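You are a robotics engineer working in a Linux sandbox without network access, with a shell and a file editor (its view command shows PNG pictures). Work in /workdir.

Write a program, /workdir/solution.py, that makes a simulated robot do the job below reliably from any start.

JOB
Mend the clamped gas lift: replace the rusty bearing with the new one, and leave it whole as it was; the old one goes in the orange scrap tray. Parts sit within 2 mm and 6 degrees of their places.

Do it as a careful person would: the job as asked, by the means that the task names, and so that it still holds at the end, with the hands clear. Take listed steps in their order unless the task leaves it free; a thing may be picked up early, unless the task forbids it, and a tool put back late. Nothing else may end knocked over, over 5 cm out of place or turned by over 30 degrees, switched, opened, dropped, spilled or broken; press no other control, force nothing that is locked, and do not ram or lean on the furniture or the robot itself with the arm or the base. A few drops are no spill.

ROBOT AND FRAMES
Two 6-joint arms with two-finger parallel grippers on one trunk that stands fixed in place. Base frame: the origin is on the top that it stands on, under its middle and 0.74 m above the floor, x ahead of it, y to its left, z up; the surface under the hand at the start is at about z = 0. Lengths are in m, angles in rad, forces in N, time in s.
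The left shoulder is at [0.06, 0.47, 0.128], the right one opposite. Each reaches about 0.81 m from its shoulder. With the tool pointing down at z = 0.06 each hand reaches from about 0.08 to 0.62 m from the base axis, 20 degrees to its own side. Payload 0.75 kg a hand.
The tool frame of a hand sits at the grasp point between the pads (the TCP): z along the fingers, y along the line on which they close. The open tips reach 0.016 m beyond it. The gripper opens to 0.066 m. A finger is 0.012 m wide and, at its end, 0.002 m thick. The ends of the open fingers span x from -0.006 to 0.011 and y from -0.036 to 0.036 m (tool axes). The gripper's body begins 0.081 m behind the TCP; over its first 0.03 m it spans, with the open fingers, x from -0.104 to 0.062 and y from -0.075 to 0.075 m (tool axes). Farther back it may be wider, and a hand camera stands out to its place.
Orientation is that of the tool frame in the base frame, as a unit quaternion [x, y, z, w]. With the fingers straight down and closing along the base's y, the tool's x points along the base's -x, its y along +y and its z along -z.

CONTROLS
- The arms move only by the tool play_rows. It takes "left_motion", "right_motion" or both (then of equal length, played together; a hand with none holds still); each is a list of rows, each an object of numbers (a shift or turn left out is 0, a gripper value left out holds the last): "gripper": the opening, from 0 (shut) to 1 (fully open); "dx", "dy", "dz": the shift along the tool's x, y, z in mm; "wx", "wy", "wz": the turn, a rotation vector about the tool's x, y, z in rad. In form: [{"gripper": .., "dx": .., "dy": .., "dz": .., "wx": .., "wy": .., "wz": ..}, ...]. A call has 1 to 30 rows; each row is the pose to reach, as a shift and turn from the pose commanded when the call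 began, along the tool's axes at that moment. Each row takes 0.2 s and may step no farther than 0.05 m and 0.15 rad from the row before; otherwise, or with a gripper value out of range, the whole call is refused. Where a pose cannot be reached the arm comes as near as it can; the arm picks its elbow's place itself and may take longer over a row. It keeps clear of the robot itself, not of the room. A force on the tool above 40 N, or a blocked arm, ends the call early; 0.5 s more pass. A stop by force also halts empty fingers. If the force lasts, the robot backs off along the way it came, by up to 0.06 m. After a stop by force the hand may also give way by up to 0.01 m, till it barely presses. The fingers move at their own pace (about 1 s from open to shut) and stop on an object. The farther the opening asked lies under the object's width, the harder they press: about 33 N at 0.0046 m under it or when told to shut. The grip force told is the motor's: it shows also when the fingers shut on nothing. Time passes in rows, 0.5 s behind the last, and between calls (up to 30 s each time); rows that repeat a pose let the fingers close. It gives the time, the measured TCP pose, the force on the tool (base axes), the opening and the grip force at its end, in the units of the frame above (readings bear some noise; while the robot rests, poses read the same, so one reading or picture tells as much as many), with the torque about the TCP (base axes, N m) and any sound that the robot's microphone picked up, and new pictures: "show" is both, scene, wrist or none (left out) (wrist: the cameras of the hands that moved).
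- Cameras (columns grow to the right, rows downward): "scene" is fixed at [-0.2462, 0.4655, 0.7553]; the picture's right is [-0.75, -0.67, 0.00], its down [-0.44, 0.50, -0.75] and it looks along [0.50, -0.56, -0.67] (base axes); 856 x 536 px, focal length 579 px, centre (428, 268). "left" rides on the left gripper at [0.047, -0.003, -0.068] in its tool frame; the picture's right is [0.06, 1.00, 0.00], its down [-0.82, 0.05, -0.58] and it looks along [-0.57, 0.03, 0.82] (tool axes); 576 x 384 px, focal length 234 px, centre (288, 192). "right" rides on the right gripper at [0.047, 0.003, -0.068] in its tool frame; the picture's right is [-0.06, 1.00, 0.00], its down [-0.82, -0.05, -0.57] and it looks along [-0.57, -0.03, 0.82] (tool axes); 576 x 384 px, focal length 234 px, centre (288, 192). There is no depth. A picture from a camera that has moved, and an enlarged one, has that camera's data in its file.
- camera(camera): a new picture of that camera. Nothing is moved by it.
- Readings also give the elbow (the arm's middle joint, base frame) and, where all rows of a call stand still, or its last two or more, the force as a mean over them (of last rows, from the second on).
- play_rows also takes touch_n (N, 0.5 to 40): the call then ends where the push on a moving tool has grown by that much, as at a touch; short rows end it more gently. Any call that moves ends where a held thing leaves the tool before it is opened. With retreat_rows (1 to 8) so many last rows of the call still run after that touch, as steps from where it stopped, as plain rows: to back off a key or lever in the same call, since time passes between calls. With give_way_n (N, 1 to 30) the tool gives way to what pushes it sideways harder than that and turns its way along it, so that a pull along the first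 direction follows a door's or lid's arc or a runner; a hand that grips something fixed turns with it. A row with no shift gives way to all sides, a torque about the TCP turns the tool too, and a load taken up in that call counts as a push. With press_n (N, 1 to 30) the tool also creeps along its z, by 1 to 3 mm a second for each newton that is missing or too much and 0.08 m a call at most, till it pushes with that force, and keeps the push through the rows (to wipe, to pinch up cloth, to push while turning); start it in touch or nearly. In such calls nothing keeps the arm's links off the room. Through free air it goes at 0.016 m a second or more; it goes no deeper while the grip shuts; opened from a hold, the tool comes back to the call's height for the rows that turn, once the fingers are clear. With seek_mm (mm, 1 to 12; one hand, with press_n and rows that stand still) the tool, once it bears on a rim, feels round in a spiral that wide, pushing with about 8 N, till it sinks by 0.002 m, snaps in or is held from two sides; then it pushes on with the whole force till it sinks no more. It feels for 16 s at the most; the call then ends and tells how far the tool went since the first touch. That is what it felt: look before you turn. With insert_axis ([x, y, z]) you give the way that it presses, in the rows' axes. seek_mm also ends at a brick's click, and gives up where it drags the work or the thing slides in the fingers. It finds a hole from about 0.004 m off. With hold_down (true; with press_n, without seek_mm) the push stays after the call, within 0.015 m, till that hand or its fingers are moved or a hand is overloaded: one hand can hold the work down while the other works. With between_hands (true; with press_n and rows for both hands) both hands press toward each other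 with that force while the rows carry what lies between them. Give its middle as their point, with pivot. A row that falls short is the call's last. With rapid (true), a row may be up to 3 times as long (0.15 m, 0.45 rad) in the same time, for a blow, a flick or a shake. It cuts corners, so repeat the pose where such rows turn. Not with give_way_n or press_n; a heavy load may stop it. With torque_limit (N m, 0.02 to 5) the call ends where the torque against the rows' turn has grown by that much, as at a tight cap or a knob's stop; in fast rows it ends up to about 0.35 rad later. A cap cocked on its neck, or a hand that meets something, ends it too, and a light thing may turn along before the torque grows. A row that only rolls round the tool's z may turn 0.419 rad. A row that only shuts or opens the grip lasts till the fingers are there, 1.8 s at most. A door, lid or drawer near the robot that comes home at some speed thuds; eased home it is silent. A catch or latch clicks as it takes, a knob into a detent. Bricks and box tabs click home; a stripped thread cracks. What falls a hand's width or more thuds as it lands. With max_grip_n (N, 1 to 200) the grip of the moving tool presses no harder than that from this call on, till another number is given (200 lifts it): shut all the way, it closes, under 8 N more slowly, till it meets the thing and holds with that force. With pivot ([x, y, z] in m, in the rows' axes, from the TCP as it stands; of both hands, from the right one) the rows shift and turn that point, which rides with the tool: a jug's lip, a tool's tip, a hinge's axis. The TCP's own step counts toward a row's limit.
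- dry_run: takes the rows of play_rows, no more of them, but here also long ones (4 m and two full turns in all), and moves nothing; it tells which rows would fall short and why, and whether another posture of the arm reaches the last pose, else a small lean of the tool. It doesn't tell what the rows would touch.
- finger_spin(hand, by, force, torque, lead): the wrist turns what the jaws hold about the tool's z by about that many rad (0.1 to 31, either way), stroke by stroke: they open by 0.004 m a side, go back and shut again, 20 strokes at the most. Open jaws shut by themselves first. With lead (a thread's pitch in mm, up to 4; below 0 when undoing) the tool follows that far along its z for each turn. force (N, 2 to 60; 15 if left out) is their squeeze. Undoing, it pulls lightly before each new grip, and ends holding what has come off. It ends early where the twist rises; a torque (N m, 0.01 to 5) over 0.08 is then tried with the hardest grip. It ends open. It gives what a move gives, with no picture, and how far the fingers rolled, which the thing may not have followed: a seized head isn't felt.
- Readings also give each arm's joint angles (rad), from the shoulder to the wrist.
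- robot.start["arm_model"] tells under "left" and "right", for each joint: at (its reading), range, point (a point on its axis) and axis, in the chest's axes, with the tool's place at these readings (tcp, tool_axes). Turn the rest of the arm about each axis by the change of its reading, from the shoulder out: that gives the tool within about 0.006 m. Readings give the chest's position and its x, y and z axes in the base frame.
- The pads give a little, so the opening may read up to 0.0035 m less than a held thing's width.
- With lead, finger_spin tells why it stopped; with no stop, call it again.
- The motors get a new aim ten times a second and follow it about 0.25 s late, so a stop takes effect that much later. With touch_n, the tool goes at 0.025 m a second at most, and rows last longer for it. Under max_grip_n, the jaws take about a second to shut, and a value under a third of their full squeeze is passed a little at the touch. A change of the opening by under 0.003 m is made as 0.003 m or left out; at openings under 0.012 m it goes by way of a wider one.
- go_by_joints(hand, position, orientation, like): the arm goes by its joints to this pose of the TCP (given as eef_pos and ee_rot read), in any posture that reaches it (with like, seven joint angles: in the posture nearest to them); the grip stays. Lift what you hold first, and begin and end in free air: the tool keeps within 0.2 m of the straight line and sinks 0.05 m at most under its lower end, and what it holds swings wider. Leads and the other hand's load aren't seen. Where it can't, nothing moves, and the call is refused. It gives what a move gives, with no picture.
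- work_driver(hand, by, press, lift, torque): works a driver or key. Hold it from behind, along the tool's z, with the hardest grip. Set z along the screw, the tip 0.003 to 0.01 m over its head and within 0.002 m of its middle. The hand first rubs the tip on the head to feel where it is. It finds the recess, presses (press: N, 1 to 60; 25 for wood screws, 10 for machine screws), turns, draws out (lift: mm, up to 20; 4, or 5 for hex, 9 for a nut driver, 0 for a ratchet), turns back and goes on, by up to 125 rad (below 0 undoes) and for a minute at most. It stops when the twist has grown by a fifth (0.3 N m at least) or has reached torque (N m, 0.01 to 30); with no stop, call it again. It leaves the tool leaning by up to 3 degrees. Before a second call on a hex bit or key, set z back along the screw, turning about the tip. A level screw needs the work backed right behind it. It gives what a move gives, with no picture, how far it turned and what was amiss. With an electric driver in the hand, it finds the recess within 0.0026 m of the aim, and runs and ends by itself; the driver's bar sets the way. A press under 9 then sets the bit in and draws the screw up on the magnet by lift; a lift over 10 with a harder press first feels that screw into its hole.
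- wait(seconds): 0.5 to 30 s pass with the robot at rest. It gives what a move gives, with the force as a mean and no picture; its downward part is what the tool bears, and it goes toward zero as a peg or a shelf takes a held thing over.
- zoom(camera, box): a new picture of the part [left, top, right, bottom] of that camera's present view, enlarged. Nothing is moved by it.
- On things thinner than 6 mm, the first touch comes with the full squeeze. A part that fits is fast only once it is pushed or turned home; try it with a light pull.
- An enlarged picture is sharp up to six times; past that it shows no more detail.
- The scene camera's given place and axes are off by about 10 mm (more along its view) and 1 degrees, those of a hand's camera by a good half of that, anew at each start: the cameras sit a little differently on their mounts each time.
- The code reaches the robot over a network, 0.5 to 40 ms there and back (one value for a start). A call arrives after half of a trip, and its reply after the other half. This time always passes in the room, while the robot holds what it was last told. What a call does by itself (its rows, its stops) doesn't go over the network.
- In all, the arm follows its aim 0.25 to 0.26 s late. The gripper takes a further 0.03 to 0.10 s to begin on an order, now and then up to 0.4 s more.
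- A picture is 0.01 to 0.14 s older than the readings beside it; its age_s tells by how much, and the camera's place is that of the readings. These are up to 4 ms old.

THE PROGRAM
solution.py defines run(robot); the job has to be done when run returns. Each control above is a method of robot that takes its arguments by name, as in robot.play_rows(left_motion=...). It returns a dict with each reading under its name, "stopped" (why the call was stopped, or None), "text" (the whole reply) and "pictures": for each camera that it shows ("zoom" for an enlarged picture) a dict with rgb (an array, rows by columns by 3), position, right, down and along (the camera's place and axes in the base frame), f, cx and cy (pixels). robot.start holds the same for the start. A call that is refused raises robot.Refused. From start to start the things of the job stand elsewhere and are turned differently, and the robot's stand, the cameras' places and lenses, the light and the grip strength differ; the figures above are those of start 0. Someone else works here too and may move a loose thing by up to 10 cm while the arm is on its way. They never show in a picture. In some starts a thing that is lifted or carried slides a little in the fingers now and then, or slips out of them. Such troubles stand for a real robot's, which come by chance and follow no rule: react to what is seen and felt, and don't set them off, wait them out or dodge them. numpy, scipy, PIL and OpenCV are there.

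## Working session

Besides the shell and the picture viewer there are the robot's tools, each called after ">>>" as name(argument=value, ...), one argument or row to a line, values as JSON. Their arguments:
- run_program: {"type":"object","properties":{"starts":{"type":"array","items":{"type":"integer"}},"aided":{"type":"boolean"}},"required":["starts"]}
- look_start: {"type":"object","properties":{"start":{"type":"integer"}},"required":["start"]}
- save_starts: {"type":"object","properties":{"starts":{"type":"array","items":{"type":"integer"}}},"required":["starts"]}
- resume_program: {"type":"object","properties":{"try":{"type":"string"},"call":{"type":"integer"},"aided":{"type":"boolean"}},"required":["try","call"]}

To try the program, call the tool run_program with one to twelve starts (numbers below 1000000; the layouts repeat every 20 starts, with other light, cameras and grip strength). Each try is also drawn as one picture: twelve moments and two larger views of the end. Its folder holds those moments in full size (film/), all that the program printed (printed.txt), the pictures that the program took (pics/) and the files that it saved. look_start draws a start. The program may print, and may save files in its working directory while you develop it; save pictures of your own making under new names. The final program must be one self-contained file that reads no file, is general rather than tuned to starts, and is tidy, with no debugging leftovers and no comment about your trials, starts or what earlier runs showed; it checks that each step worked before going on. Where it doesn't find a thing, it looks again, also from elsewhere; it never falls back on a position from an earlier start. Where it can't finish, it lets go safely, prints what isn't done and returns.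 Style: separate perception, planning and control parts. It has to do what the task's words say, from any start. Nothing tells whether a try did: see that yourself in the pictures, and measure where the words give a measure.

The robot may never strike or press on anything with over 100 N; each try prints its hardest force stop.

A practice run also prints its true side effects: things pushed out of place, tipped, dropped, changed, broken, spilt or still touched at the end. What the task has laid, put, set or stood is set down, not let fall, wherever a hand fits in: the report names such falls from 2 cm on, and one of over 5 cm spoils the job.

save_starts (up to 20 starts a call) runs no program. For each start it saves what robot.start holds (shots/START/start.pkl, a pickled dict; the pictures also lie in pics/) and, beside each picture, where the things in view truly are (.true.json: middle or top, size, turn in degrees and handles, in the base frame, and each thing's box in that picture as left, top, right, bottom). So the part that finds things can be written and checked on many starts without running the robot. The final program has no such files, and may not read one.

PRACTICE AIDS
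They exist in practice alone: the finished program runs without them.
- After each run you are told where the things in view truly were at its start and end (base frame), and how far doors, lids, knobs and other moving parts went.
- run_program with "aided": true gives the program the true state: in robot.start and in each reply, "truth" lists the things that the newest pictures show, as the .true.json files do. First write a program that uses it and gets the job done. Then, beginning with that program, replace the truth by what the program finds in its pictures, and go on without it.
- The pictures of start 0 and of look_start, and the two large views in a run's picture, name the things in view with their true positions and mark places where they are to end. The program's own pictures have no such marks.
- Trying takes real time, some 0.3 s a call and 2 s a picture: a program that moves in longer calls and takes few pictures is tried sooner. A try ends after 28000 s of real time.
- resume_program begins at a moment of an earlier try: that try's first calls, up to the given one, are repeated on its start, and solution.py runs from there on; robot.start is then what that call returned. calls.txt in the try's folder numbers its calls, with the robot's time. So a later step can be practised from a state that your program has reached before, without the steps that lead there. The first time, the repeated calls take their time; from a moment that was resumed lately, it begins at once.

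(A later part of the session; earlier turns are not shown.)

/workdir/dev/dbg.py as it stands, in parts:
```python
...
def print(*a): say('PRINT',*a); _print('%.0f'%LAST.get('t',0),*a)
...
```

>>> run_program(
  starts=[1000,1001,1002,1003,1004,1005,1006,1007,1008,1009,1010,1011],
)

```text
start 1000: the program ran to its end; ended at 1011 s after 667 calls; force stops 0; side effects: none; picture: runs/061_start1000/film.png
truly, at the start (base frame, m): new bearing middle [0.23, -0.131, 0.01], turned -106.0 degrees; outer tube middle [0.25, 0.05, 0.133], turned -90.0 degrees; brass washer middle [0.25, 0.05, 0.196], turned -90.0 degrees; retaining cap middle [0.25, 0.05, 0.207], turned -90.0 degrees; orange scrap tray top [0.119, 0.151, 0.004], turned -100.0 degrees; leaflet middle [0.475, -0.024, 0.133], turned -74.0 degrees; orange scrap tray middle [0.119, 0.151, 0.014], turned -100.0 degrees
truly, at the end (base frame, m): outer tube middle [0.25, 0.051, 0.133], turned -91.0 degrees; brass washer middle [0.25, 0.05, 0.196], turned -134.0 degrees; retaining cap middle [0.25, 0.05, 0.207], turned -90.0 degrees; rusty bearing middle [0.113, 0.146, 0.008], turned -104.0 degrees; orange scrap tray top [0.118, 0.15, 0.004], turned -100.0 degrees
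Trying to take off the cushion ring: the washer clings to it
Trying to take off the cushion ring: it has slipped out of the fingers
Trying to take off the cushion ring: it doesn't sit squarely in the fingers
Trying to put on the thrust washer: it has slipped out of the fingers
Trying to put on the brass washer: it has slipped out of the fingers
The lift is mended, and the rusty bearing lies in the tray.

start 1001: the program ran to its end; ended at 811 s after 522 calls; force stops 0; side effects: none; picture: runs/061_start1001/film.png
truly, at the start (base frame, m): new bearing middle [0.284, -0.262, 0.01], turned -87.0 degrees; outer tube middle [0.3, -0.1, 0.133], turned -90.0 degrees; brass washer middle [0.3, -0.1, 0.196], turned -90.0 degrees; retaining cap middle [0.3, -0.1, 0.207], turned -90.0 degrees; orange scrap tray top [0.225, 0.099, 0.004], turned -59.0 degrees; leaflet middle [0.552, -0.043, 0.133], turned -72.0 degrees
truly, at the end (base frame, m): outer tube middle [0.3, -0.099, 0.133], turned -99.0 degrees; brass washer middle [0.3, -0.1, 0.196], turned -80.0 degrees; retaining cap middle [0.3, -0.1, 0.207], turned -102.0 degrees; rusty bearing middle [0.226, 0.094, 0.008], turned -85.0 degrees; orange scrap tray top [0.227, 0.094, 0.004], turned -59.0 degrees
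The lift is mended, and the rusty bearing lies in the tray.

start 1002: the program ran to its end; ended at 790 s after 521 calls; force stops 0; side effects: none; picture: runs/061_start1002/film.png
truly, at the start (base frame, m): new bearing middle [0.205, -0.21, 0.022], turned -90.0 degrees; outer tube middle [0.25, -0.05, 0.133], turned -90.0 degrees; brass washer middle [0.25, -0.05, 0.196], turned -90.0 degrees; retaining cap middle [0.25, -0.05, 0.207], turned -90.0 degrees; orange scrap tray top [0.203, 0.181, 0.004], turned -62.0 degrees; leaflet middle [0.477, -0.002, 0.133], turned -98.0 degrees
truly, at the end (base frame, m): outer tube middle [0.25, -0.05, 0.133], turned -95.0 degrees; brass washer middle [0.25, -0.05, 0.196], turned -92.0 degrees; retaining cap middle [0.25, -0.05, 0.207], turned -95.0 degrees; rusty bearing middle [0.201, 0.171, 0.008], turned -89.0 degrees; orange scrap tray top [0.204, 0.175, 0.004], turned -62.0 degrees; orange scrap tray middle [0.204, 0.175, 0.014], turned -62.0 degrees
The lift is mended, and the rusty bearing lies in the tray.

start 1003: the program ran to its end; ended at 891 s after 564 calls; force stops 0; side effects: none; picture: runs/061_start1003/film.png
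truly, at the start (base frame, m): new bearing middle [0.287, -0.206, 0.015], turned -99.0 degrees; outer tube middle [0.3, 0.0, 0.133], turned -90.0 degrees; brass washer middle [0.3, 0.0, 0.196], turned -90.0 degrees; retaining cap middle [0.3, 0.0, 0.207], turned -90.0 degrees; orange scrap tray top [0.316, 0.17, 0.004], turned -65.0 degrees; orange scrap tray middle [0.316, 0.17, 0.014], turned -65.0 degrees
truly, at the end (base frame, m): outer tube middle [0.3, 0.001, 0.133], turned -95.0 degrees; brass washer middle [0.3, 0.0, 0.196], turned -97.0 degrees; retaining cap middle [0.3, 0.0, 0.207], turned -93.0 degrees; rusty bearing middle [0.321, 0.169, 0.008], turned -76.0 degrees; orange scrap tray top [0.318, 0.166, 0.004], turned -65.0 degrees; orange scrap tray middle [0.318, 0.166, 0.014], turned -65.0 degrees
Trying to put on the new bearing: the fingers missed it
The lift is mended, and the rusty bearing lies in the tray.

start 1004: the program ran to its end; ended at 803 s after 527 calls; force stops 0; side effects: none; picture: runs/061_start1004/film.png
truly, at the start (base frame, m): new bearing middle [0.255, -0.21, 0.022], turned -90.0 degrees; outer tube middle [0.3, -0.05, 0.133], turned -90.0 degrees; brass washer middle [0.3, -0.05, 0.196], turned -90.0 degrees; retaining cap middle [0.3, -0.05, 0.207], turned -90.0 degrees; orange scrap tray top [0.184, 0.046, 0.004], turned -64.0 degrees
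truly, at the end (base frame, m): outer tube middle [0.3, -0.05, 0.133], turned -96.0 degrees; brass washer middle [0.3, -0.05, 0.196], turned -76.0 degrees; retaining cap middle [0.3, -0.05, 0.207], turned -98.0 degrees; rusty bearing middle [0.183, 0.04, 0.008], turned -94.0 degrees; orange scrap tray top [0.184, 0.044, 0.004], turned -64.0 degrees
Trying to take off the cushion ring: the washer clings to it
The lift is mended, and the rusty bearing lies in the tray.

start 1005: the program ran to its end; ended at 837 s after 550 calls; force stops 0; side effects: none; picture: runs/061_start1005/film.png
truly, at the start (base frame, m): new bearing middle [0.29, -0.227, 0.01], turned -79.0 degrees; outer tube middle [0.3, -0.05, 0.133], turned -90.0 degrees; brass washer middle [0.3, -0.05, 0.196], turned -90.0 degrees; retaining cap middle [0.3, -0.05, 0.207], turned -90.0 degrees; orange scrap tray top [0.198, 0.138, 0.004], turned -59.0 degrees; leaflet middle [0.522, -0.037, 0.133], turned -73.0 degrees
truly, at the end (base frame, m): outer tube middle [0.299, -0.05, 0.133], turned -96.0 degrees; brass washer middle [0.3, -0.05, 0.196], turned -91.0 degrees; retaining cap middle [0.3, -0.05, 0.207], turned -98.0 degrees; rusty bearing middle [0.2, 0.134, 0.008], turned -86.0 degrees; orange scrap tray top [0.2, 0.135, 0.004], turned -59.0 degrees
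Trying to put on the brass washer: it isn't where it should be
The lift is mended, and the rusty bearing lies in the tray.

start 1006: the program ran to its end; ended at 843 s after 544 calls; force stops 0; side effects: none; picture: runs/061_start1006/film.png
truly, at the start (base frame, m): new bearing middle [0.283, -0.155, 0.01], turned -91.0 degrees; outer tube middle [0.3, 0.0, 0.133], turned -90.0 degrees; brass washer middle [0.3, 0.0, 0.196], turned -90.0 degrees; retaining cap middle [0.3, 0.0, 0.207], turned -90.0 degrees; orange scrap tray top [0.285, 0.257, 0.004], turned -117.0 degrees; orange scrap tray middle [0.285, 0.257, 0.014], turned -117.0 degrees
truly, at the end (base frame, m): outer tube middle [0.301, 0.0, 0.133], turned -93.0 degrees; brass washer middle [0.3, 0.0, 0.196], turned -92.0 degrees; retaining cap middle [0.3, 0.0, 0.207], turned -98.0 degrees; rusty bearing middle [0.286, 0.248, 0.008], turned -62.0 degrees; orange scrap tray top [0.287, 0.256, 0.004], turned -117.0 degrees; orange scrap tray middle [0.287, 0.256, 0.014], turned -117.0 degrees; leaflet middle [0.55, 0.12, 0.133], turned -102.0 degrees
The lift is mended, and the rusty bearing lies in the tray.

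start 1007: the program ran to its end; ended at 952 s after 595 calls; force stops 0; side effects: none; picture: runs/061_start1007/film.png
truly, at the start (base frame, m): new bearing middle [0.229, -0.306, 0.01], turned -103.0 degrees; outer tube middle [0.25, -0.1, 0.133], turned -90.0 degrees; brass washer middle [0.25, -0.1, 0.196], turned -90.0 degrees; retaining cap middle [0.25, -0.1, 0.207], turned -90.0 degrees; orange scrap tray top [0.203, 0.033, 0.004], turned -97.0 degrees
truly, at the end (base frame, m): outer tube middle [0.25, -0.099, 0.133], turned -97.0 degrees; brass washer middle [0.25, -0.1, 0.196], turned -85.0 degrees; retaining cap middle [0.25, -0.1, 0.207], turned -97.0 degrees; rusty bearing middle [0.204, 0.029, 0.008], turned -92.0 degrees; orange scrap tray top [0.204, 0.032, 0.004], turned -97.0 degrees
Trying to put on the new bearing: it isn't where it should be
Trying to put on the outer tube: the hand doesn't get to its place
The lift is mended, and the rusty bearing lies in the tray.

start 1008: the program ran to its end; ended at 784 s after 516 calls; force stops 0; side effects: none; picture: runs/061_start1008/film.png
truly, at the start (base frame, m): new bearing middle [0.228, -0.312, 0.01], turned -87.0 degrees; outer tube middle [0.25, -0.1, 0.133], turned -90.0 degrees; brass washer middle [0.25, -0.1, 0.196], turned -90.0 degrees; retaining cap middle [0.25, -0.1, 0.207], turned -90.0 degrees; orange scrap tray top [0.279, 0.156, 0.004], turned -102.0 degrees; leaflet middle [0.5, -0.134, 0.133], turned -81.0 degrees
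truly, at the end (base frame, m): outer tube middle [0.25, -0.1, 0.133], turned -95.0 degrees; brass washer middle [0.25, -0.1, 0.196], turned -72.0 degrees; retaining cap middle [0.25, -0.1, 0.207], turned -97.0 degrees; rusty bearing middle [0.284, 0.152, 0.008], turned -78.0 degrees; orange scrap tray top [0.28, 0.155, 0.004], turned -102.0 degrees; leaflet middle [0.5, -0.134, 0.133], turned -81.0 degrees; orange scrap tray middle [0.28, 0.155, 0.014], turned -102.0 degrees
Trying to put on the thrust washer: it has slipped out of the fingers
The lift is mended, and the rusty bearing lies in the tray.

start 1009: the program ran to its end; ended at 781 s after 529 calls; force stops 0; side effects: none; picture: runs/061_start1009/film.png
truly, at the start (base frame, m): new bearing middle [0.207, -0.285, 0.01], turned -85.0 degrees; outer tube middle [0.25, -0.1, 0.133], turned -90.0 degrees; brass washer middle [0.25, -0.1, 0.196], turned -90.0 degrees; retaining cap middle [0.25, -0.1, 0.207], turned -90.0 degrees; orange scrap tray top [0.202, 0.073, 0.004], turned -118.0 degrees; leaflet middle [0.427, -0.147, 0.133], turned -88.0 degrees
truly, at the end (base frame, m): outer tube middle [0.25, -0.1, 0.133], turned -94.0 degrees; brass washer middle [0.25, -0.1, 0.196], turned -76.0 degrees; retaining cap middle [0.25, -0.1, 0.207], turned -97.0 degrees; rusty bearing middle [0.205, 0.069, 0.008], turned -90.0 degrees; orange scrap tray top [0.203, 0.07, 0.004], turned -118.0 degrees; leaflet middle [0.427, -0.147, 0.133], turned -88.0 degrees
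The lift is mended, and the rusty bearing lies in the tray.

start 1010: the program ran to its end; ended at 796 s after 535 calls; force stops 0; side effects: none; picture: runs/061_start1010/film.png
truly, at the start (base frame, m): new bearing middle [0.273, -0.175, 0.01], turned -72.0 degrees; outer tube middle [0.3, 0.0, 0.133], turned -90.0 degrees; brass washer middle [0.3, 0.0, 0.196], turned -90.0 degrees; retaining cap middle [0.3, 0.0, 0.207], turned -90.0 degrees; orange scrap tray top [0.271, 0.154, 0.004], turned -123.0 degrees; orange scrap tray middle [0.271, 0.154, 0.014], turned -123.0 degrees
truly, at the end (base frame, m): outer tube middle [0.3, 0.001, 0.133], turned -93.0 degrees; brass washer middle [0.3, 0.0, 0.196], turned -75.0 degrees; retaining cap middle [0.3, 0.0, 0.207], turned -98.0 degrees; rusty bearing middle [0.275, 0.148, 0.008], turned -78.0 degrees; orange scrap tray top [0.273, 0.152, 0.004], turned -123.0 degrees; orange scrap tray middle [0.273, 0.152, 0.014], turned -123.0 degrees
Trying to take off the cushion ring: it has slipped out of the fingers
The lift is mended, and the rusty bearing lies in the tray.

start 1011: the program ran to its end; ended at 811 s after 522 calls; force stops 0; side effects: none; picture: runs/061_start1011/film.png
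truly, at the start (base frame, m): new bearing middle [0.284, -0.3, 0.01], turned -84.0 degrees; outer tube middle [0.3, -0.1, 0.133], turned -90.0 degrees; brass washer middle [0.3, -0.1, 0.196], turned -90.0 degrees; retaining cap middle [0.3, -0.1, 0.207], turned -90.0 degrees; orange scrap tray top [0.158, 0.138, 0.004], turned -105.0 degrees; leaflet middle [0.546, -0.022, 0.133], turned -90.0 degrees
truly, at the end (base frame, m): outer tube middle [0.301, -0.1, 0.133], turned -98.0 degrees; brass washer middle [0.3, -0.1, 0.196], turned -82.0 degrees; retaining cap middle [0.3, -0.1, 0.207], turned -94.0 degrees; rusty bearing middle [0.157, 0.132, 0.008], turned -98.0 degrees; orange scrap tray top [0.158, 0.134, 0.004], turned -104.0 degrees
The lift is mended, and the rusty bearing lies in the tray.
```

View /workdir/runs/061_start1000/film.png

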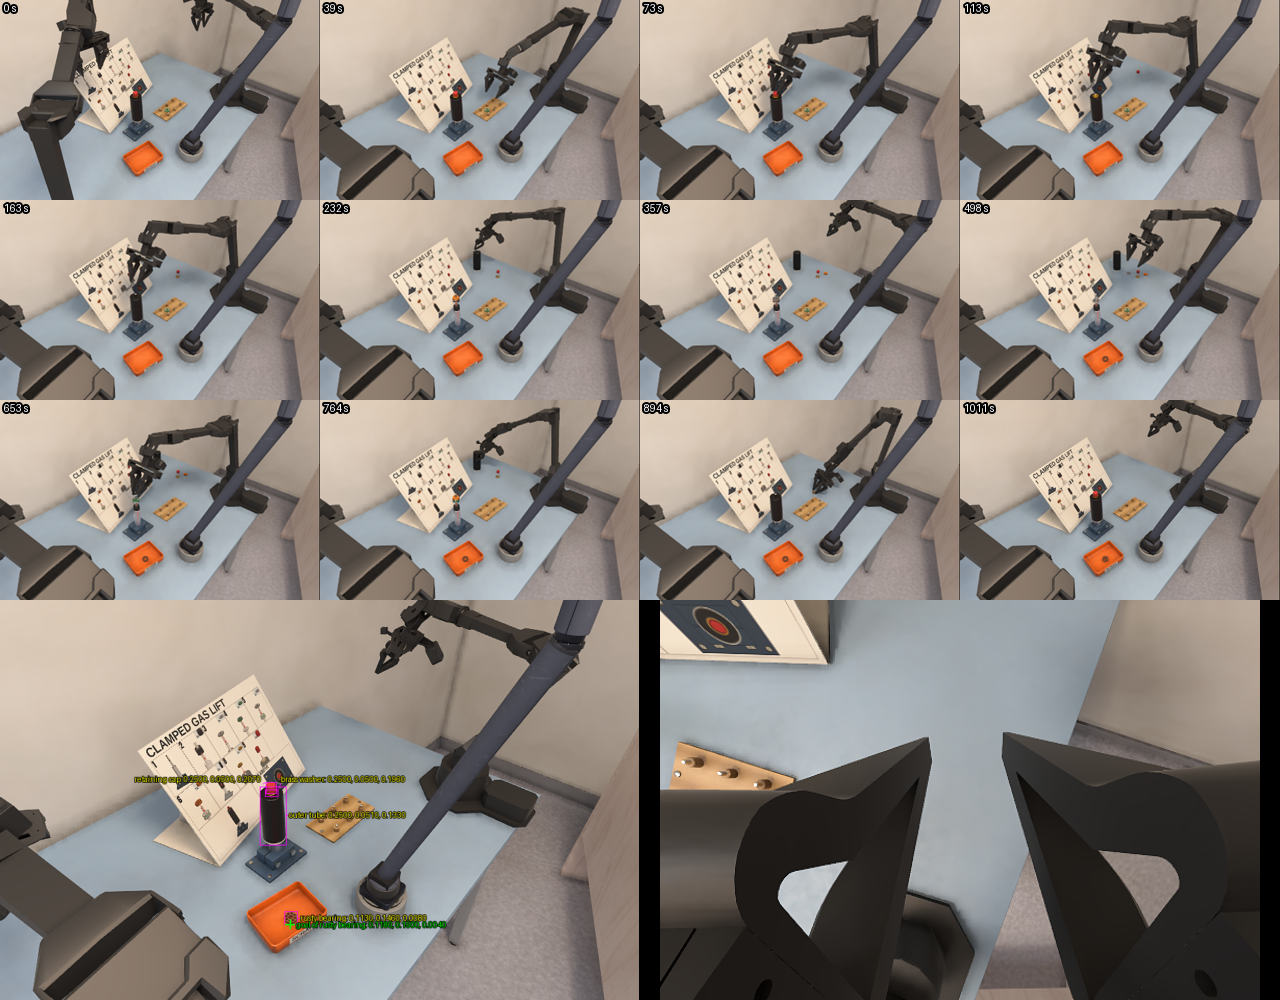

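>>> run_program(
  starts=[1012,1013,1014,1015,1016,1017,1018,1019,1020,1021,1022,1023],
)

```text
start 1012: the program ran to its end; ended at 834 s after 543 calls; force stops 0; side effects: none; picture: runs/062_start1012/film.png
truly, at the start (base frame, m): new bearing middle [0.256, -0.184, 0.01], turned -95.0 degrees; outer tube middle [0.3, 0.0, 0.133], turned -90.0 degrees; brass washer middle [0.3, 0.0, 0.196], turned -90.0 degrees; retaining cap middle [0.3, 0.0, 0.207], turned -90.0 degrees; orange scrap tray top [0.216, 0.164, 0.004], turned -57.0 degrees; leaflet middle [0.482, -0.006, 0.133], turned -81.0 degrees
truly, at the end (base frame, m): outer tube middle [0.3, 0.001, 0.133], turned -95.0 degrees; brass washer middle [0.3, 0.0, 0.196], turned -77.0 degrees; retaining cap middle [0.3, 0.0, 0.207], turned -98.0 degrees; rusty bearing middle [0.219, 0.161, 0.008], turned -62.0 degrees; orange scrap tray top [0.217, 0.161, 0.004], turned -57.0 degrees; orange scrap tray middle [0.217, 0.161, 0.014], turned -57.0 degrees
The lift is mended, and the rusty bearing lies in the tray.

start 1013: the program ran to its end; ended at 1140 s after 711 calls; force stops 0; side effects: none; picture: runs/062_start1013/film.png
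truly, at the start (base frame, m): new bearing middle [0.283, -0.2, 0.01], turned -83.0 degrees; outer tube middle [0.3, 0.0, 0.133], turned -90.0 degrees; brass washer middle [0.3, 0.0, 0.196], turned -90.0 degrees; retaining cap middle [0.3, 0.0, 0.207], turned -90.0 degrees; orange scrap tray top [0.29, 0.212, 0.004], turned -113.0 degrees; orange scrap tray middle [0.29, 0.212, 0.014], turned -113.0 degrees; leaflet middle [0.529, 0.119, 0.133], turned -87.0 degrees
truly, at the end (base frame, m): outer tube middle [0.301, 0.001, 0.133], turned -96.0 degrees; brass washer middle [0.3, 0.0, 0.196], turned -78.0 degrees; retaining cap middle [0.3, 0.0, 0.207], turned -101.0 degrees; rusty bearing middle [0.291, 0.2, 0.008], turned -77.0 degrees; orange scrap tray top [0.291, 0.211, 0.004], turned -113.0 degrees; orange scrap tray middle [0.291, 0.211, 0.014], turned -113.0 degrees; leaflet middle [0.529, 0.119, 0.133], turned -87.0 degrees
Trying to take off the cushion ring: it has slipped out of the fingers
Trying to take off the cushion ring: it has slipped out of the fingers
Trying to put on the new bearing: it has slipped out of the fingers
Trying to put on the new bearing: it has slipped out of the fingers
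The lift is mended, and the rusty bearing lies in the tray.

start 1014: the program ran to its end; ended at 826 s after 522 calls; force stops 0; side effects: none; picture: runs/062_start1014/film.png
truly, at the start (base frame, m): new bearing middle [0.189, -0.174, 0.01], turned -79.0 degrees; outer tube middle [0.2, 0.0, 0.133], turned -90.0 degrees; brass washer middle [0.2, 0.0, 0.196], turned -90.0 degrees; retaining cap middle [0.2, 0.0, 0.207], turned -90.0 degrees; orange scrap tray top [0.226, 0.132, 0.004], turned -103.0 degrees; leaflet middle [0.476, 0.052, 0.133], turned -96.0 degrees
truly, at the end (base frame, m): outer tube middle [0.2, 0.0, 0.133], turned -92.0 degrees; brass washer middle [0.2, 0.0, 0.196], turned -105.0 degrees; retaining cap middle [0.2, 0.0, 0.207], turned -85.0 degrees; rusty bearing middle [0.228, 0.128, 0.008], turned -81.0 degrees; orange scrap tray top [0.229, 0.129, 0.004], turned -103.0 degrees; orange scrap tray middle [0.229, 0.129, 0.014], turned -103.0 degrees
The lift is mended, and the rusty bearing lies in the tray.

start 1015: the program ran to its end; ended at 3667 s after 2895 calls; force stops 0; side effects: none; picture: runs/062_start1015/film.png
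truly, at the start (base frame, m): new bearing middle [0.255, -0.26, 0.022], turned -90.0 degrees; outer tube middle [0.3, -0.1, 0.133], turned -90.0 degrees; brass washer middle [0.3, -0.1, 0.196], turned -90.0 degrees; retaining cap middle [0.3, -0.1, 0.207], turned -90.0 degrees; orange scrap tray top [0.213, 0.058, 0.004], turned -79.0 degrees; leaflet middle [0.523, -0.142, 0.133], turned -108.0 degrees
truly, at the end (base frame, m): outer tube middle [0.3, -0.1, 0.133], turned -82.0 degrees; brass washer middle [0.3, -0.1, 0.196], turned -84.0 degrees; retaining cap middle [0.3, -0.1, 0.207], turned -87.0 degrees; rusty bearing middle [0.219, 0.057, 0.008], turned -125.0 degrees; orange scrap tray top [0.213, 0.057, 0.004], turned -79.0 degrees; leaflet middle [0.523, -0.142, 0.133], turned -108.0 degrees
Trying to put the rusty bearing into the tray: it isn't where it should be
Trying to put the rusty bearing into the tray: it isn't where it should be
Trying to put the rusty bearing into the tray: it isn't where it should be
Trying to put the rusty bearing into the tray: it isn't on the table
Trying to put the rusty bearing into the tray: it isn't on the table
Trying to put the rusty bearing into the tray: something is in the way
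The lift is mended, and the rusty bearing lies in the tray.

start 1016: the program ran to its end; ended at 773 s after 508 calls; force stops 0; side effects: none; picture: runs/062_start1016/film.png
truly, at the start (base frame, m): new bearing middle [0.27, -0.227, 0.01], turned -72.0 degrees; outer tube middle [0.3, -0.05, 0.133], turned -90.0 degrees; brass washer middle [0.3, -0.05, 0.196], turned -90.0 degrees; retaining cap middle [0.3, -0.05, 0.207], turned -90.0 degrees; orange scrap tray top [0.224, 0.063, 0.004], turned -115.0 degrees
truly, at the end (base frame, m): outer tube middle [0.301, -0.05, 0.133], turned -95.0 degrees; brass washer middle [0.3, -0.05, 0.196], turned -74.0 degrees; retaining cap middle [0.3, -0.05, 0.207], turned -97.0 degrees; rusty bearing middle [0.222, 0.059, 0.008], turned -75.0 degrees; orange scrap tray top [0.224, 0.061, 0.004], turned -115.0 degrees
The lift is mended, and the rusty bearing lies in the tray.

start 1017: the program ran to its end; ended at 835 s after 528 calls; force stops 0; side effects: none; picture: runs/062_start1017/film.png
truly, at the start (base frame, m): new bearing middle [0.283, -0.203, 0.01], turned -98.0 degrees; outer tube middle [0.3, 0.0, 0.133], turned -90.0 degrees; brass washer middle [0.3, 0.0, 0.196], turned -90.0 degrees; retaining cap middle [0.3, 0.0, 0.207], turned -90.0 degrees; orange scrap tray top [0.164, 0.195, 0.004], turned -86.0 degrees; leaflet middle [0.451, 0.111, 0.133], turned -92.0 degrees
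truly, at the end (base frame, m): outer tube middle [0.3, 0.001, 0.133], turned -97.0 degrees; brass washer middle [0.3, 0.0, 0.196], turned -96.0 degrees; retaining cap middle [0.3, 0.0, 0.207], turned -97.0 degrees; rusty bearing middle [0.169, 0.191, 0.008], turned -102.0 degrees; orange scrap tray top [0.165, 0.194, 0.004], turned -86.0 degrees; leaflet middle [0.451, 0.111, 0.133], turned -92.0 degrees; orange scrap tray middle [0.165, 0.194, 0.014], turned -86.0 degrees
The lift is mended, and the rusty bearing lies in the tray.

start 1018: the program ran to its end; ended at 871 s after 565 calls; force stops 0; side effects: none; picture: runs/062_start1018/film.png
truly, at the start (base frame, m): new bearing middle [0.255, -0.181, 0.01], turned -82.0 degrees; outer tube middle [0.3, 0.0, 0.133], turned -90.0 degrees; brass washer middle [0.3, 0.0, 0.196], turned -90.0 degrees; retaining cap middle [0.3, 0.0, 0.207], turned -90.0 degrees; orange scrap tray top [0.176, 0.133, 0.004], turned -81.0 degrees
truly, at the end (base frame, m): outer tube middle [0.3, 0.0, 0.133], turned -99.0 degrees; brass washer middle [0.3, 0.0, 0.196], turned -75.0 degrees; retaining cap middle [0.3, 0.0, 0.207], turned -98.0 degrees; rusty bearing middle [0.177, 0.125, 0.008], turned -93.0 degrees; orange scrap tray top [0.177, 0.13, 0.004], turned -80.0 degrees
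Trying to take off the cushion ring: it has slipped out of the fingers
Trying to put on the thrust washer: it isn't where it should be
The lift is mended, and the rusty bearing lies in the tray.

start 1019: the program ran to its end; ended at 857 s after 554 calls; force stops 0; side effects: none; picture: runs/062_start1019/film.png
truly, at the start (base frame, m): new bearing middle [0.285, -0.207, 0.01], turned -99.0 degrees; outer tube middle [0.3, 0.0, 0.133], turned -90.0 degrees; brass washer middle [0.3, 0.0, 0.196], turned -90.0 degrees; retaining cap middle [0.3, 0.0, 0.207], turned -90.0 degrees; orange scrap tray top [0.302, 0.194, 0.004], turned -64.0 degrees; orange scrap tray middle [0.302, 0.194, 0.014], turned -64.0 degrees
truly, at the end (base frame, m): outer tube middle [0.3, 0.001, 0.133], turned -97.0 degrees; brass washer middle [0.3, 0.0, 0.196], turned -91.0 degrees; retaining cap middle [0.3, 0.0, 0.207], turned -97.0 degrees; rusty bearing middle [0.303, 0.19, 0.008], turned -71.0 degrees; orange scrap tray top [0.303, 0.193, 0.004], turned -64.0 degrees; orange scrap tray middle [0.303, 0.193, 0.014], turned -64.0 degrees
Trying to put on the cushion ring: it has slipped out of the fingers
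The lift is mended, and the rusty bearing lies in the tray.

start 1020: the program ran to its end; ended at 851 s after 552 calls; force stops 0; side effects: none; picture: runs/062_start1020/film.png
truly, at the start (base frame, m): new bearing middle [0.23, -0.131, 0.01], turned -106.0 degrees; outer tube middle [0.25, 0.05, 0.133], turned -90.0 degrees; brass washer middle [0.25, 0.05, 0.196], turned -90.0 degrees; retaining cap middle [0.25, 0.05, 0.207], turned -90.0 degrees; orange scrap tray top [0.119, 0.151, 0.004], turned -100.0 degrees; orange scrap tray middle [0.119, 0.151, 0.014], turned -100.0 degrees; leaflet middle [0.475, -0.024, 0.133], turned -74.0 degrees
truly, at the end (base frame, m): outer tube middle [0.251, 0.05, 0.133], turned -91.0 degrees; brass washer middle [0.25, 0.05, 0.196], turned -111.0 degrees; retaining cap middle [0.25, 0.05, 0.207], turned -91.0 degrees; rusty bearing middle [0.111, 0.145, 0.008], turned -116.0 degrees; orange scrap tray top [0.117, 0.148, 0.004], turned -100.0 degrees
Trying to take off the cushion ring: it has slipped out of the fingers
The lift is mended, and the rusty bearing lies in the tray.

start 1021: the program ran to its end; ended at 791 s after 512 calls; force stops 0; side effects: none; picture: runs/062_start1021/film.png
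truly, at the start (base frame, m): new bearing middle [0.284, -0.262, 0.01], turned -87.0 degrees; outer tube middle [0.3, -0.1, 0.133], turned -90.0 degrees; brass washer middle [0.3, -0.1, 0.196], turned -90.0 degrees; retaining cap middle [0.3, -0.1, 0.207], turned -90.0 degrees; orange scrap tray top [0.225, 0.099, 0.004], turned -59.0 degrees; leaflet middle [0.552, -0.043, 0.133], turned -72.0 degrees
truly, at the end (base frame, m): outer tube middle [0.3, -0.099, 0.133], turned -101.0 degrees; brass washer middle [0.3, -0.1, 0.196], turned -81.0 degrees; retaining cap middle [0.3, -0.1, 0.207], turned -100.0 degrees; rusty bearing middle [0.227, 0.094, 0.008], turned -85.0 degrees; orange scrap tray top [0.226, 0.097, 0.004], turned -59.0 degrees
The lift is mended, and the rusty bearing lies in the tray.

start 1022: the program ran to its end; ended at 851 s after 566 calls; force stops 0; side effects: none; picture: runs/062_start1022/film.png
truly, at the start (base frame, m): new bearing middle [0.205, -0.21, 0.022], turned -90.0 degrees; outer tube middle [0.25, -0.05, 0.133], turned -90.0 degrees; brass washer middle [0.25, -0.05, 0.196], turned -90.0 degrees; retaining cap middle [0.25, -0.05, 0.207], turned -90.0 degrees; orange scrap tray top [0.203, 0.181, 0.004], turned -62.0 degrees; leaflet middle [0.477, -0.002, 0.133], turned -98.0 degrees
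truly, at the end (base frame, m): outer tube middle [0.25, -0.049, 0.133], turned -96.0 degrees; brass washer middle [0.25, -0.05, 0.196], turned -95.0 degrees; retaining cap middle [0.25, -0.05, 0.207], turned -96.0 degrees; rusty bearing middle [0.2, 0.174, 0.008], turned -90.0 degrees; orange scrap tray top [0.203, 0.179, 0.004], turned -62.0 degrees; orange scrap tray middle [0.203, 0.179, 0.014], turned -62.0 degrees
Trying to put on the thrust washer: it isn't where it should be
The lift is mended, and the rusty bearing lies in the tray.

start 1023: the program ran to its end; ended at 1002 s after 637 calls; force stops 0; side effects: none; picture: runs/062_start1023/film.png
truly, at the start (base frame, m): new bearing middle [0.287, -0.206, 0.015], turned -99.0 degrees; outer tube middle [0.3, 0.0, 0.133], turned -90.0 degrees; brass washer middle [0.3, 0.0, 0.196], turned -90.0 degrees; retaining cap middle [0.3, 0.0, 0.207], turned -90.0 degrees; orange scrap tray top [0.316, 0.17, 0.004], turned -65.0 degrees; orange scrap tray middle [0.316, 0.17, 0.014], turned -65.0 degrees
truly, at the end (base frame, m): outer tube middle [0.301, 0.0, 0.133], turned -95.0 degrees; brass washer middle [0.3, 0.0, 0.196], turned -69.0 degrees; retaining cap middle [0.3, 0.0, 0.207], turned -94.0 degrees; rusty bearing middle [0.322, 0.168, 0.008], turned -68.0 degrees; orange scrap tray top [0.317, 0.169, 0.004], turned -65.0 degrees; orange scrap tray middle [0.317, 0.169, 0.014], turned -65.0 degrees
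Trying to take off the cushion ring: it has slipped out of the fingers
Trying to put the rusty bearing into the tray: the hand doesn't get to its place
Trying to put on the new bearing: it has slipped out of the fingers
Trying to put on the new bearing: it isn't where it should be
The lift is mended, and the rusty bearing lies in the tray.
```

```bash
cd /workdir; ls runs/062_start1015 runs/062_start1015/film | tr '\n' ' '; ls runs/062_start1015/pics | wc -l; ls runs/062_start1015/pics | sed -n '1,6p;$p'; sed -n '195,240p' runs/062_start1015/calls.txt | awk '{printf "%s:%s:%s ",$1,$2,$4}'
```

```text
runs/062_start1015: calls.txt film film.png pics printed.txt solution.py  runs/062_start1015/film: 00_0s.png 01_74s.png 02_159s.png 03_384s.png 04_664s.png 05_913s.png 06_1246s.png 07_1703s.png 08_2206s.png 09_2715s.png 10_3168s.png 11_3667s.png 4328
000_left.json
000_left.png
000_right.json
000_right.png
000_scene.json
000_scene.png
999_zoom.png
195:285.5:zoom 196:287.2:play_rows 197:288.9:play_rows 198:290.4:play_rows 199:291.5:play_rows 200:293.1:play_rows 201:294.2:play_rows 202:295.3:play_rows 203:296.4:play_rows 204:297.6:play_rows 205:299.1:play_rows 206:302.2:play_rows 207:302.2:zoom 208:302.5:dry_run 209:307.4:play_rows 210:310.4:play_rows 211:312.0:play_rows 212:313.5:play_rows 213:314.8:play_rows 214:316.6:play_rows 215:318.7:play_rows 216:319.8:play_rows 217:320.9:play_rows 218:322.7:play_rows 219:322.7:zoom 220:326.2:play_rows 221:332.2:play_rows 222:333.7:play_rows 223:334.8:play_rows 224:334.8:zoom 225:335.9:play_rows 226:337.0:play_rows 227:338.7:play_rows 228:340.0:play_rows 229:340.1:zoom 230:342.0:play_rows 231:342.0:zoom 232:342.3:zoom 233:343.6:zoom 234:344.3:zoom 235:345.7:zoom 236:346.5:zoom 237:348.1:zoom 238:348.9:zoom 239:350.5:zoom 240:351.3:zoom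 
```

View /workdir/runs/062_start1015/film.png

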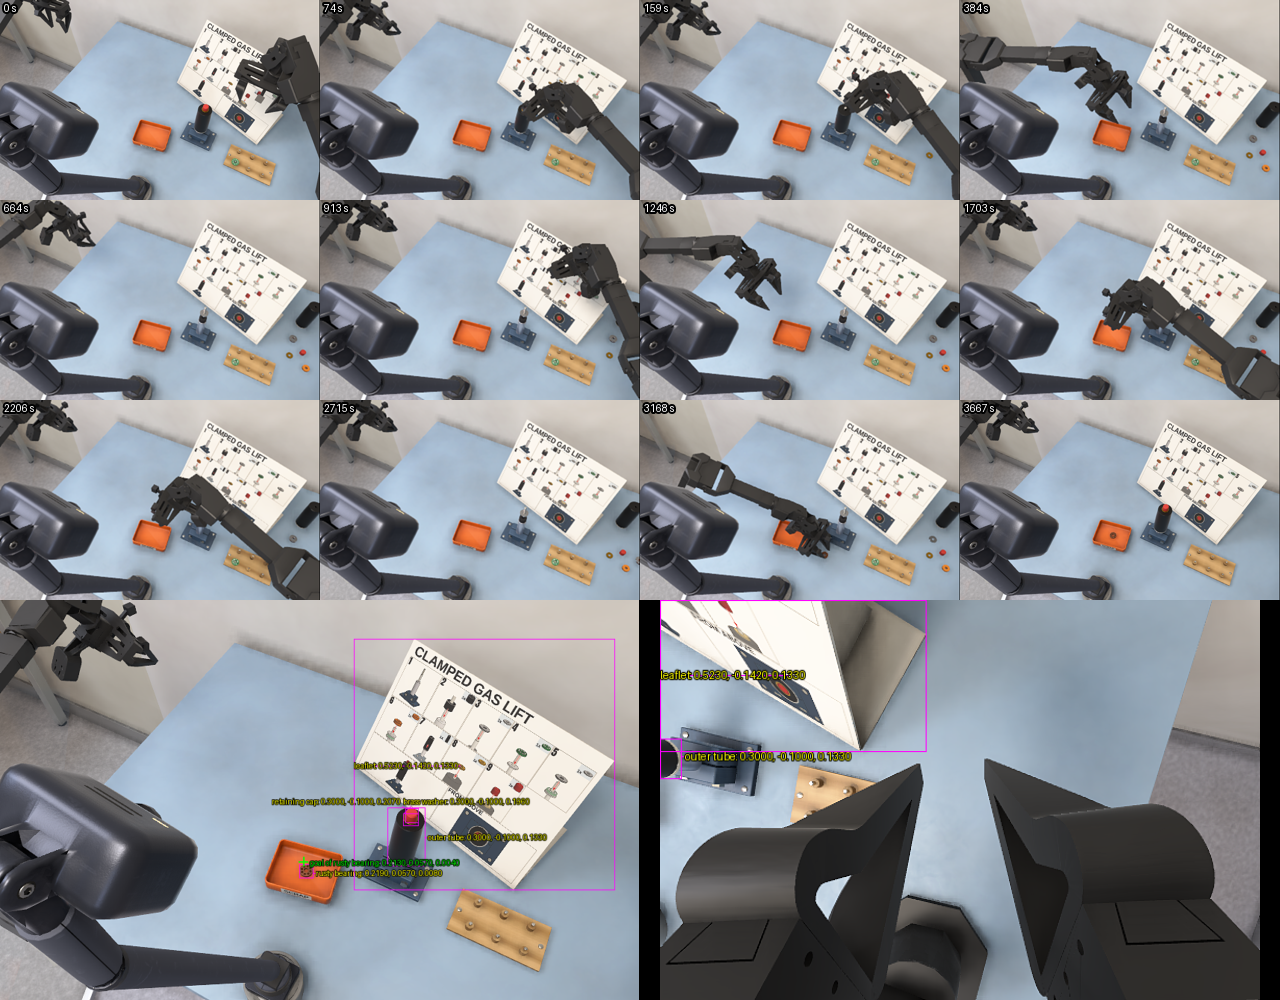

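```bash
cd /workdir && cmp solution.py old/final_061.py && echo same && wc -l solution.py && python3 -c "import ast;ast.parse(open('solution.py').read());print('parses')" && grep -n -i -E "open\(|truth|pickle|\.json|debug|TODO|start [0-9]|trial" solution.py | head; ls runs | tail -30
```

```text
same
1595 solution.py
parses
060_start533
060_start534
060_start555
060_start562
060_start567
060_start585
061_start1000
061_start1001
061_start1002
061_start1003
061_start1004
061_start1005
061_start1006
061_start1007
061_start1008
061_start1009
061_start1010
061_start1011
062_start1012
062_start1013
062_start1014
062_start1015
062_start1016
062_start1017
062_start1018
062_start1019
062_start1020
062_start1021
062_start1022
062_start1023
```

```bash
cd /workdir && for d in runs/061_* runs/062_*; do echo "== $d"; cat $d/printed.txt; done | cut -c1-220
```

```text
== runs/061_start1000
Trying to take off the cushion ring: the washer clings to it
Trying to take off the cushion ring: it has slipped out of the fingers
Trying to take off the cushion ring: it doesn't sit squarely in the fingers
Trying to put on the thrust washer: it has slipped out of the fingers
Trying to put on the brass washer: it has slipped out of the fingers
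The lift is mended, and the rusty bearing lies in the tray.
== runs/061_start1001
The lift is mended, and the rusty bearing lies in the tray.
== runs/061_start1002
The lift is mended, and the rusty bearing lies in the tray.
== runs/061_start1003
Trying to put on the new bearing: the fingers missed it
The lift is mended, and the rusty bearing lies in the tray.
== runs/061_start1004
Trying to take off the cushion ring: the washer clings to it
The lift is mended, and the rusty bearing lies in the tray.
== runs/061_start1005
Trying to put on the brass washer: it isn't where it should be
The lift is mended, and the rusty bearing lies in the tray.
== runs/061_start1006
The lift is mended, and the rusty bearing lies in the tray.
== runs/061_start1007
Trying to put on the new bearing: it isn't where it should be
Trying to put on the outer tube: the hand doesn't get to its place
The lift is mended, and the rusty bearing lies in the tray.
== runs/061_start1008
Trying to put on the thrust washer: it has slipped out of the fingers
The lift is mended, and the rusty bearing lies in the tray.
== runs/061_start1009
The lift is mended, and the rusty bearing lies in the tray.
== runs/061_start1010
Trying to take off the cushion ring: it has slipped out of the fingers
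The lift is mended, and the rusty bearing lies in the tray.
== runs/061_start1011
The lift is mended, and the rusty bearing lies in the tray.
== runs/062_start1012
The lift is mended, and the rusty bearing lies in the tray.
== runs/062_start1013
Trying to take off the cushion ring: it has slipped out of the fingers
Trying to take off the cushion ring: it has slipped out of the fingers
Trying to put on the new bearing: it has slipped out of the fingers
Trying to put on the new bearing: it has slipped out of the fingers
The lift is mended, and the rusty bearing lies in the tray.
== runs/062_start1014
The lift is mended, and the rusty bearing lies in the tray.
== runs/062_start1015
Trying to put the rusty bearing into the tray: it isn't where it should be
Trying to put the rusty bearing into the tray: it isn't where it should be
Trying to put the rusty bearing into the tray: it isn't where it should be
Trying to put the rusty bearing into the tray: it isn't on the table
Trying to put the rusty bearing into the tray: it isn't on the table
Trying to put the rusty bearing into the tray: something is in the way
The lift is mended, and the rusty bearing lies in the tray.
== runs/062_start1016
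The lift is mended, and the rusty bearing lies in the tray.
== runs/062_start1017
The lift is mended, and the rusty bearing lies in the tray.
== runs/062_start1018
Trying to take off the cushion ring: it has slipped out of the fingers
Trying to put on the thrust washer: it isn't where it should be
The lift is mended, and the rusty bearing lies in the tray.
== runs/062_start1019
Trying to put on the cushion ring: it has slipped out of the fingers
The lift is mended, and the rusty bearing lies in the tray.
== runs/062_start1020
Trying to take off the cushion ring: it has slipped out of the fingers
The lift is mended, and the rusty bearing lies in the tray.
== runs/062_start1021
The lift is mended, and the rusty bearing lies in the tray.
== runs/062_start1022
Trying to put on the thrust washer: it isn't where it should be
The lift is mended, and the rusty bearing lies in the tray.
== runs/062_start1023
Trying to take off the cushion ring: it has slipped out of the fingers
Trying to put the rusty bearing into the tray: the hand doesn't get to its place
Trying to put on the new bearing: it has slipped out of the fingers
Trying to put on the new bearing: it isn't where it should be
The lift is mended, and the rusty bearing lies in the tray.
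```

```bash
cd /workdir && ls runs/062_start1015 | head; ls runs/062_start1015/pics | wc -l; wc -l runs/062_start1015/calls.txt; sed -n 1,8p runs/062_start1015/calls.txt | cut -c1-200; ls runs/062_start1015/pics | grep png | tr '\n' ' ' | cut -c1-6000
```

```text
calls.txt
film
film.png
pics
printed.txt
solution.py
4328
2895 runs/062_start1015/calls.txt
1 2.7 s go_by_joints
2 5.5 s play_rows
3 5.5 s camera
4 5.5 s zoom
5 5.7 s zoom
6 12.7 s play_rows
7 12.7 s zoom
8 14.2 s play_rows
000_left.png 000_right.png 000_scene.png 004_left.png 005_zoom.png 006_zoom.png 009_zoom.png 011_zoom.png 013_zoom.png 014_zoom.png 015_zoom.png 016_zoom.png 018_zoom.png 021_zoom.png 023_zoom.png 024_zoom.png 025_zoom.png 026_zoom.png 027_left.png 030_left.png 032_left.png 037_right.png 038_zoom.png 039_zoom.png 042_right.png 047_right.png 049_right.png 052_right.png 054_right.png 057_right.png 059_zoom.png 061_zoom.png 062_zoom.png 063_zoom.png 064_zoom.png 065_right.png 069_zoom.png 086_zoom.png 1000_zoom.png 1001_zoom.png 1002_zoom.png 1003_zoom.png 1004_zoom.png 1006_zoom.png 1007_zoom.png 1008_zoom.png 1009_zoom.png 1010_zoom.png 1011_zoom.png 1012_zoom.png 1013_zoom.png 1014_zoom.png 1015_zoom.png 1016_zoom.png 1017_zoom.png 1018_zoom.png 1019_zoom.png 1020_zoom.png 1021_zoom.png 1022_zoom.png 1024_zoom.png 1025_zoom.png 1026_zoom.png 1027_zoom.png 1028_zoom.png 1029_zoom.png 1030_zoom.png 1031_zoom.png 1032_zoom.png 1033_zoom.png 1034_zoom.png 1035_zoom.png 1036_zoom.png 1037_zoom.png 1038_zoom.png 1039_zoom.png 1040_zoom.png 1042_zoom.png 1043_zoom.png 1044_zoom.png 1045_zoom.png 1046_zoom.png 1047_zoom.png 1049_zoom.png 1050_zoom.png 1051_zoom.png 1052_zoom.png 1053_zoom.png 1054_zoom.png 1055_zoom.png 1056_zoom.png 1057_zoom.png 1058_zoom.png 1059_zoom.png 105_zoom.png 1061_zoom.png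 1062_zoom.png 1063_zoom.png 1064_zoom.png 1065_zoom.png 1066_zoom.png 1067_zoom.png 1068_zoom.png 1069_zoom.png 1070_zoom.png 1071_zoom.png 1072_zoom.png 1073_zoom.png 1074_zoom.png 1075_zoom.png 1076_zoom.png 1077_zoom.png 1079_zoom.png 1080_zoom.png 1081_zoom.png 1082_zoom.png 1083_zoom.png 1084_zoom.png 1085_zoom.png 1086_zoom.png 1087_zoom.png 1088_zoom.png 1089_zoom.png 1090_zoom.png 1091_zoom.png 1092_zoom.png 1093_zoom.png 1094_zoom.png 1095_zoom.png 1097_zoom.png 1098_zoom.png 1099_zoom.png 1100_zoom.png 1101_zoom.png 1102_zoom.png 1103_zoom.png 1105_zoom.png 1106_zoom.png 1107_zoom.png 1108_zoom.png 1109_zoom.png 110_zoom.png 1110_zoom.png 1111_zoom.png 1112_zoom.png 1113_zoom.png 1114_zoom.png 1116_zoom.png 1117_zoom.png 1118_zoom.png 1119_zoom.png 1120_zoom.png 1121_zoom.png 1122_zoom.png 1123_zoom.png 1124_zoom.png 1125_zoom.png 1126_zoom.png 1127_zoom.png 1128_zoom.png 1129_zoom.png 1130_zoom.png 1131_zoom.png 1132_zoom.png 1134_zoom.png 1135_zoom.png 1136_zoom.png 1137_zoom.png 1138_zoom.png 1139_zoom.png 1140_zoom.png 1141_zoom.png 1142_zoom.png 1143_zoom.png 1144_zoom.png 1145_zoom.png 1146_zoom.png 1147_zoom.png 1148_zoom.png 1149_zoom.png 1150_zoom.png 1152_zoom.png 1153_zoom.png 1154_zoom.png 1155_zoom.png 1156_zoom.png 1157_zoom.png 1158_zoom.png 1159_zoom.png 1160_zoom.png 1161_zoom.png 1162_zoom.png 1164_zoom.png 1165_zoom.png 1166_zoom.png 1168_zoom.png 1169_zoom.png 1170_zoom.png 1171_zoom.png 1172_zoom.png 1173_zoom.png 1174_zoom.png 1175_zoom.png 1177_zoom.png 1178_zoom.png 1179_zoom.png 1180_zoom.png 1181_zoom.png 1182_zoom.png 1183_zoom.png 1184_zoom.png 1185_zoom.png 1186_zoom.png 1187_zoom.png 1188_zoom.png 1189_zoom.png 1190_zoom.png 1191_zoom.png 1192_zoom.png 1193_zoom.png 1195_zoom.png 1196_zoom.png 1197_zoom.png 1198_zoom.png 1199_zoom.png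 1200_zoom.png 1201_zoom.png 1202_zoom.png 1203_zoom.png 1204_zoom.png 1205_zoom.png 1206_zoom.png 1207_zoom.png 1208_zoom.png 1209_zoom.png 1210_zoom.png 1211_zoom.png 1213_zoom.png 1214_zoom.png 1215_zoom.png 1216_zoom.png 1217_zoom.png 1218_zoom.png 1219_zoom.png 1220_zoom.png 1221_zoom.png 1222_zoom.png 1223_zoom.png 1224_zoom.png 1225_zoom.png 1226_zoom.png 1227_zoom.png 1229_zoom.png 1230_zoom.png 1232_zoom.png 1233_zoom.png 1234_zoom.png 1235_zoom.png 1236_zoom.png 1237_zoom.png 1238_zoom.png 1239_zoom.png 1240_zoom.png 1241_zoom.png 1242_zoom.png 1243_zoom.png 1244_zoom.png 1245_zoom.png 1246_zoom.png 1247_zoom.png 1248_zoom.png 1250_zoom.png 1251_zoom.png 1252_zoom.png 1253_zoom.png 1254_zoom.png 1255_zoom.png 1256_zoom.png 1257_zoom.png 1258_zoom.png 1259_zoom.png 125_zoom.png 1260_zoom.png 1261_zoom.png 1262_zoom.png 1263_zoom.png 1264_zoom.png 1265_zoom.png 1266_zoom.png 1268_zoom.png 1269_zoom.png 1270_zoom.png 1271_zoom.png 1272_zoom.png 1273_zoom.png 1274_zoom.png 1275_zoom.png 1276_zoom.png 1277_zoom.png 1278_zoom.png 1279_zoom.png 1280_zoom.png 1281_zoom.png 1282_zoom.png 1283_zoom.png 1284_zoom.png 1286_zoom.png 1288_zoom.png 1291_zoom.png 1293_zoom.png 1296_zoom.png 1297_zoom.png 1298_zoom.png 1299_zoom.png 1300_zoom.png 1301_zoom.png 1302_zoom.png 1303_zoom.png 1304_zoom.png 1305_zoom.png 1306_zoom.png 1307_zoom.png 1308_zoom.png 1309_zoom.png 1310_zoom.png 1311_zoom.png 1312_zoom.png 1314_zoom.png 1315_zoom.png 1316_zoom.png 1317_zoom.png 1318_zoom.png 1319_zoom.png 1320_zoom.png 1321_zoom.png 1322_zoom.png 1323_zoom.png 1324_zoom.png 1325_zoom.png 1326_zoom.png 1327_zoom.png 1328_zoom.png 1330_zoom.png 1331_zoom.png 1332_zoom.png 1333_zoom.png 1334_zoom.png 1335_zoom.png 1336_zoom.png 1337_zoom.png 1338_zoom.png 1339_zoom.png 1340_zoom.png 1341_zoom.png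 1342_zoom.png 1343_zoom.png 1344_zoom.png 1346_zoom.png 1347_zoom.png 1348_zoom.png 1349_zoom.png 1350_zoom.png 1351_zoom.png 1352_zoom.png 1353_zoom.png 1354_zoom.png 1355_zoom.png 1356_zoom.png 1357_zoom.png 1358_zoom.png 1359_zoom.png 1360_zoom.png 1362_zoom.png 1363_zoom.png 1364_zoom.png 1365_zoom.png 1366_zoom.png 1367_zoom.png 1368_zoom.png 1369_zoom.png 1370_zoom.png 1371_zoom.png 1372_zoom.png 1373_zoom.png 1374_zoom.png 1375_zoom.png 1377_zoom.png 1378_zoom.png 1379_zoom.png 1381_zoom.png 1382_zoom.png 1383_zoom.png 1384_zoom.png 1385_zoom.png 1386_zoom.png 1387_zoom.png 1388_zoom.png 1389_zoom.png 1390_zoom.png 1391_zoom.png 1392_zoom.png 1393_zoom.png 1394_zoom.png 1395_zoom.png 1396_zoom.png 1397_zoom.png 1399_zoom.png 1400_zoom.png 1401_zoom.png 1402_zoom.png 1403_zoom.png 1404_zoom.png 1405_zoom.png 1406_zoom.png 1407_zoom.png 1408_zoom.png 1409_zoom.png 140_zoom.png 1411_zoom.png 1412_zoom.png 1413_zoom.png 1414_zoom.png 1415_zoom.png 1416_zoom.png 1417_zoom.png 1418_zoom.png 1419_zoom.png 1420_zoom.png 1421_zoom.png 1422_zoom.png 1423_zoom.pn
```

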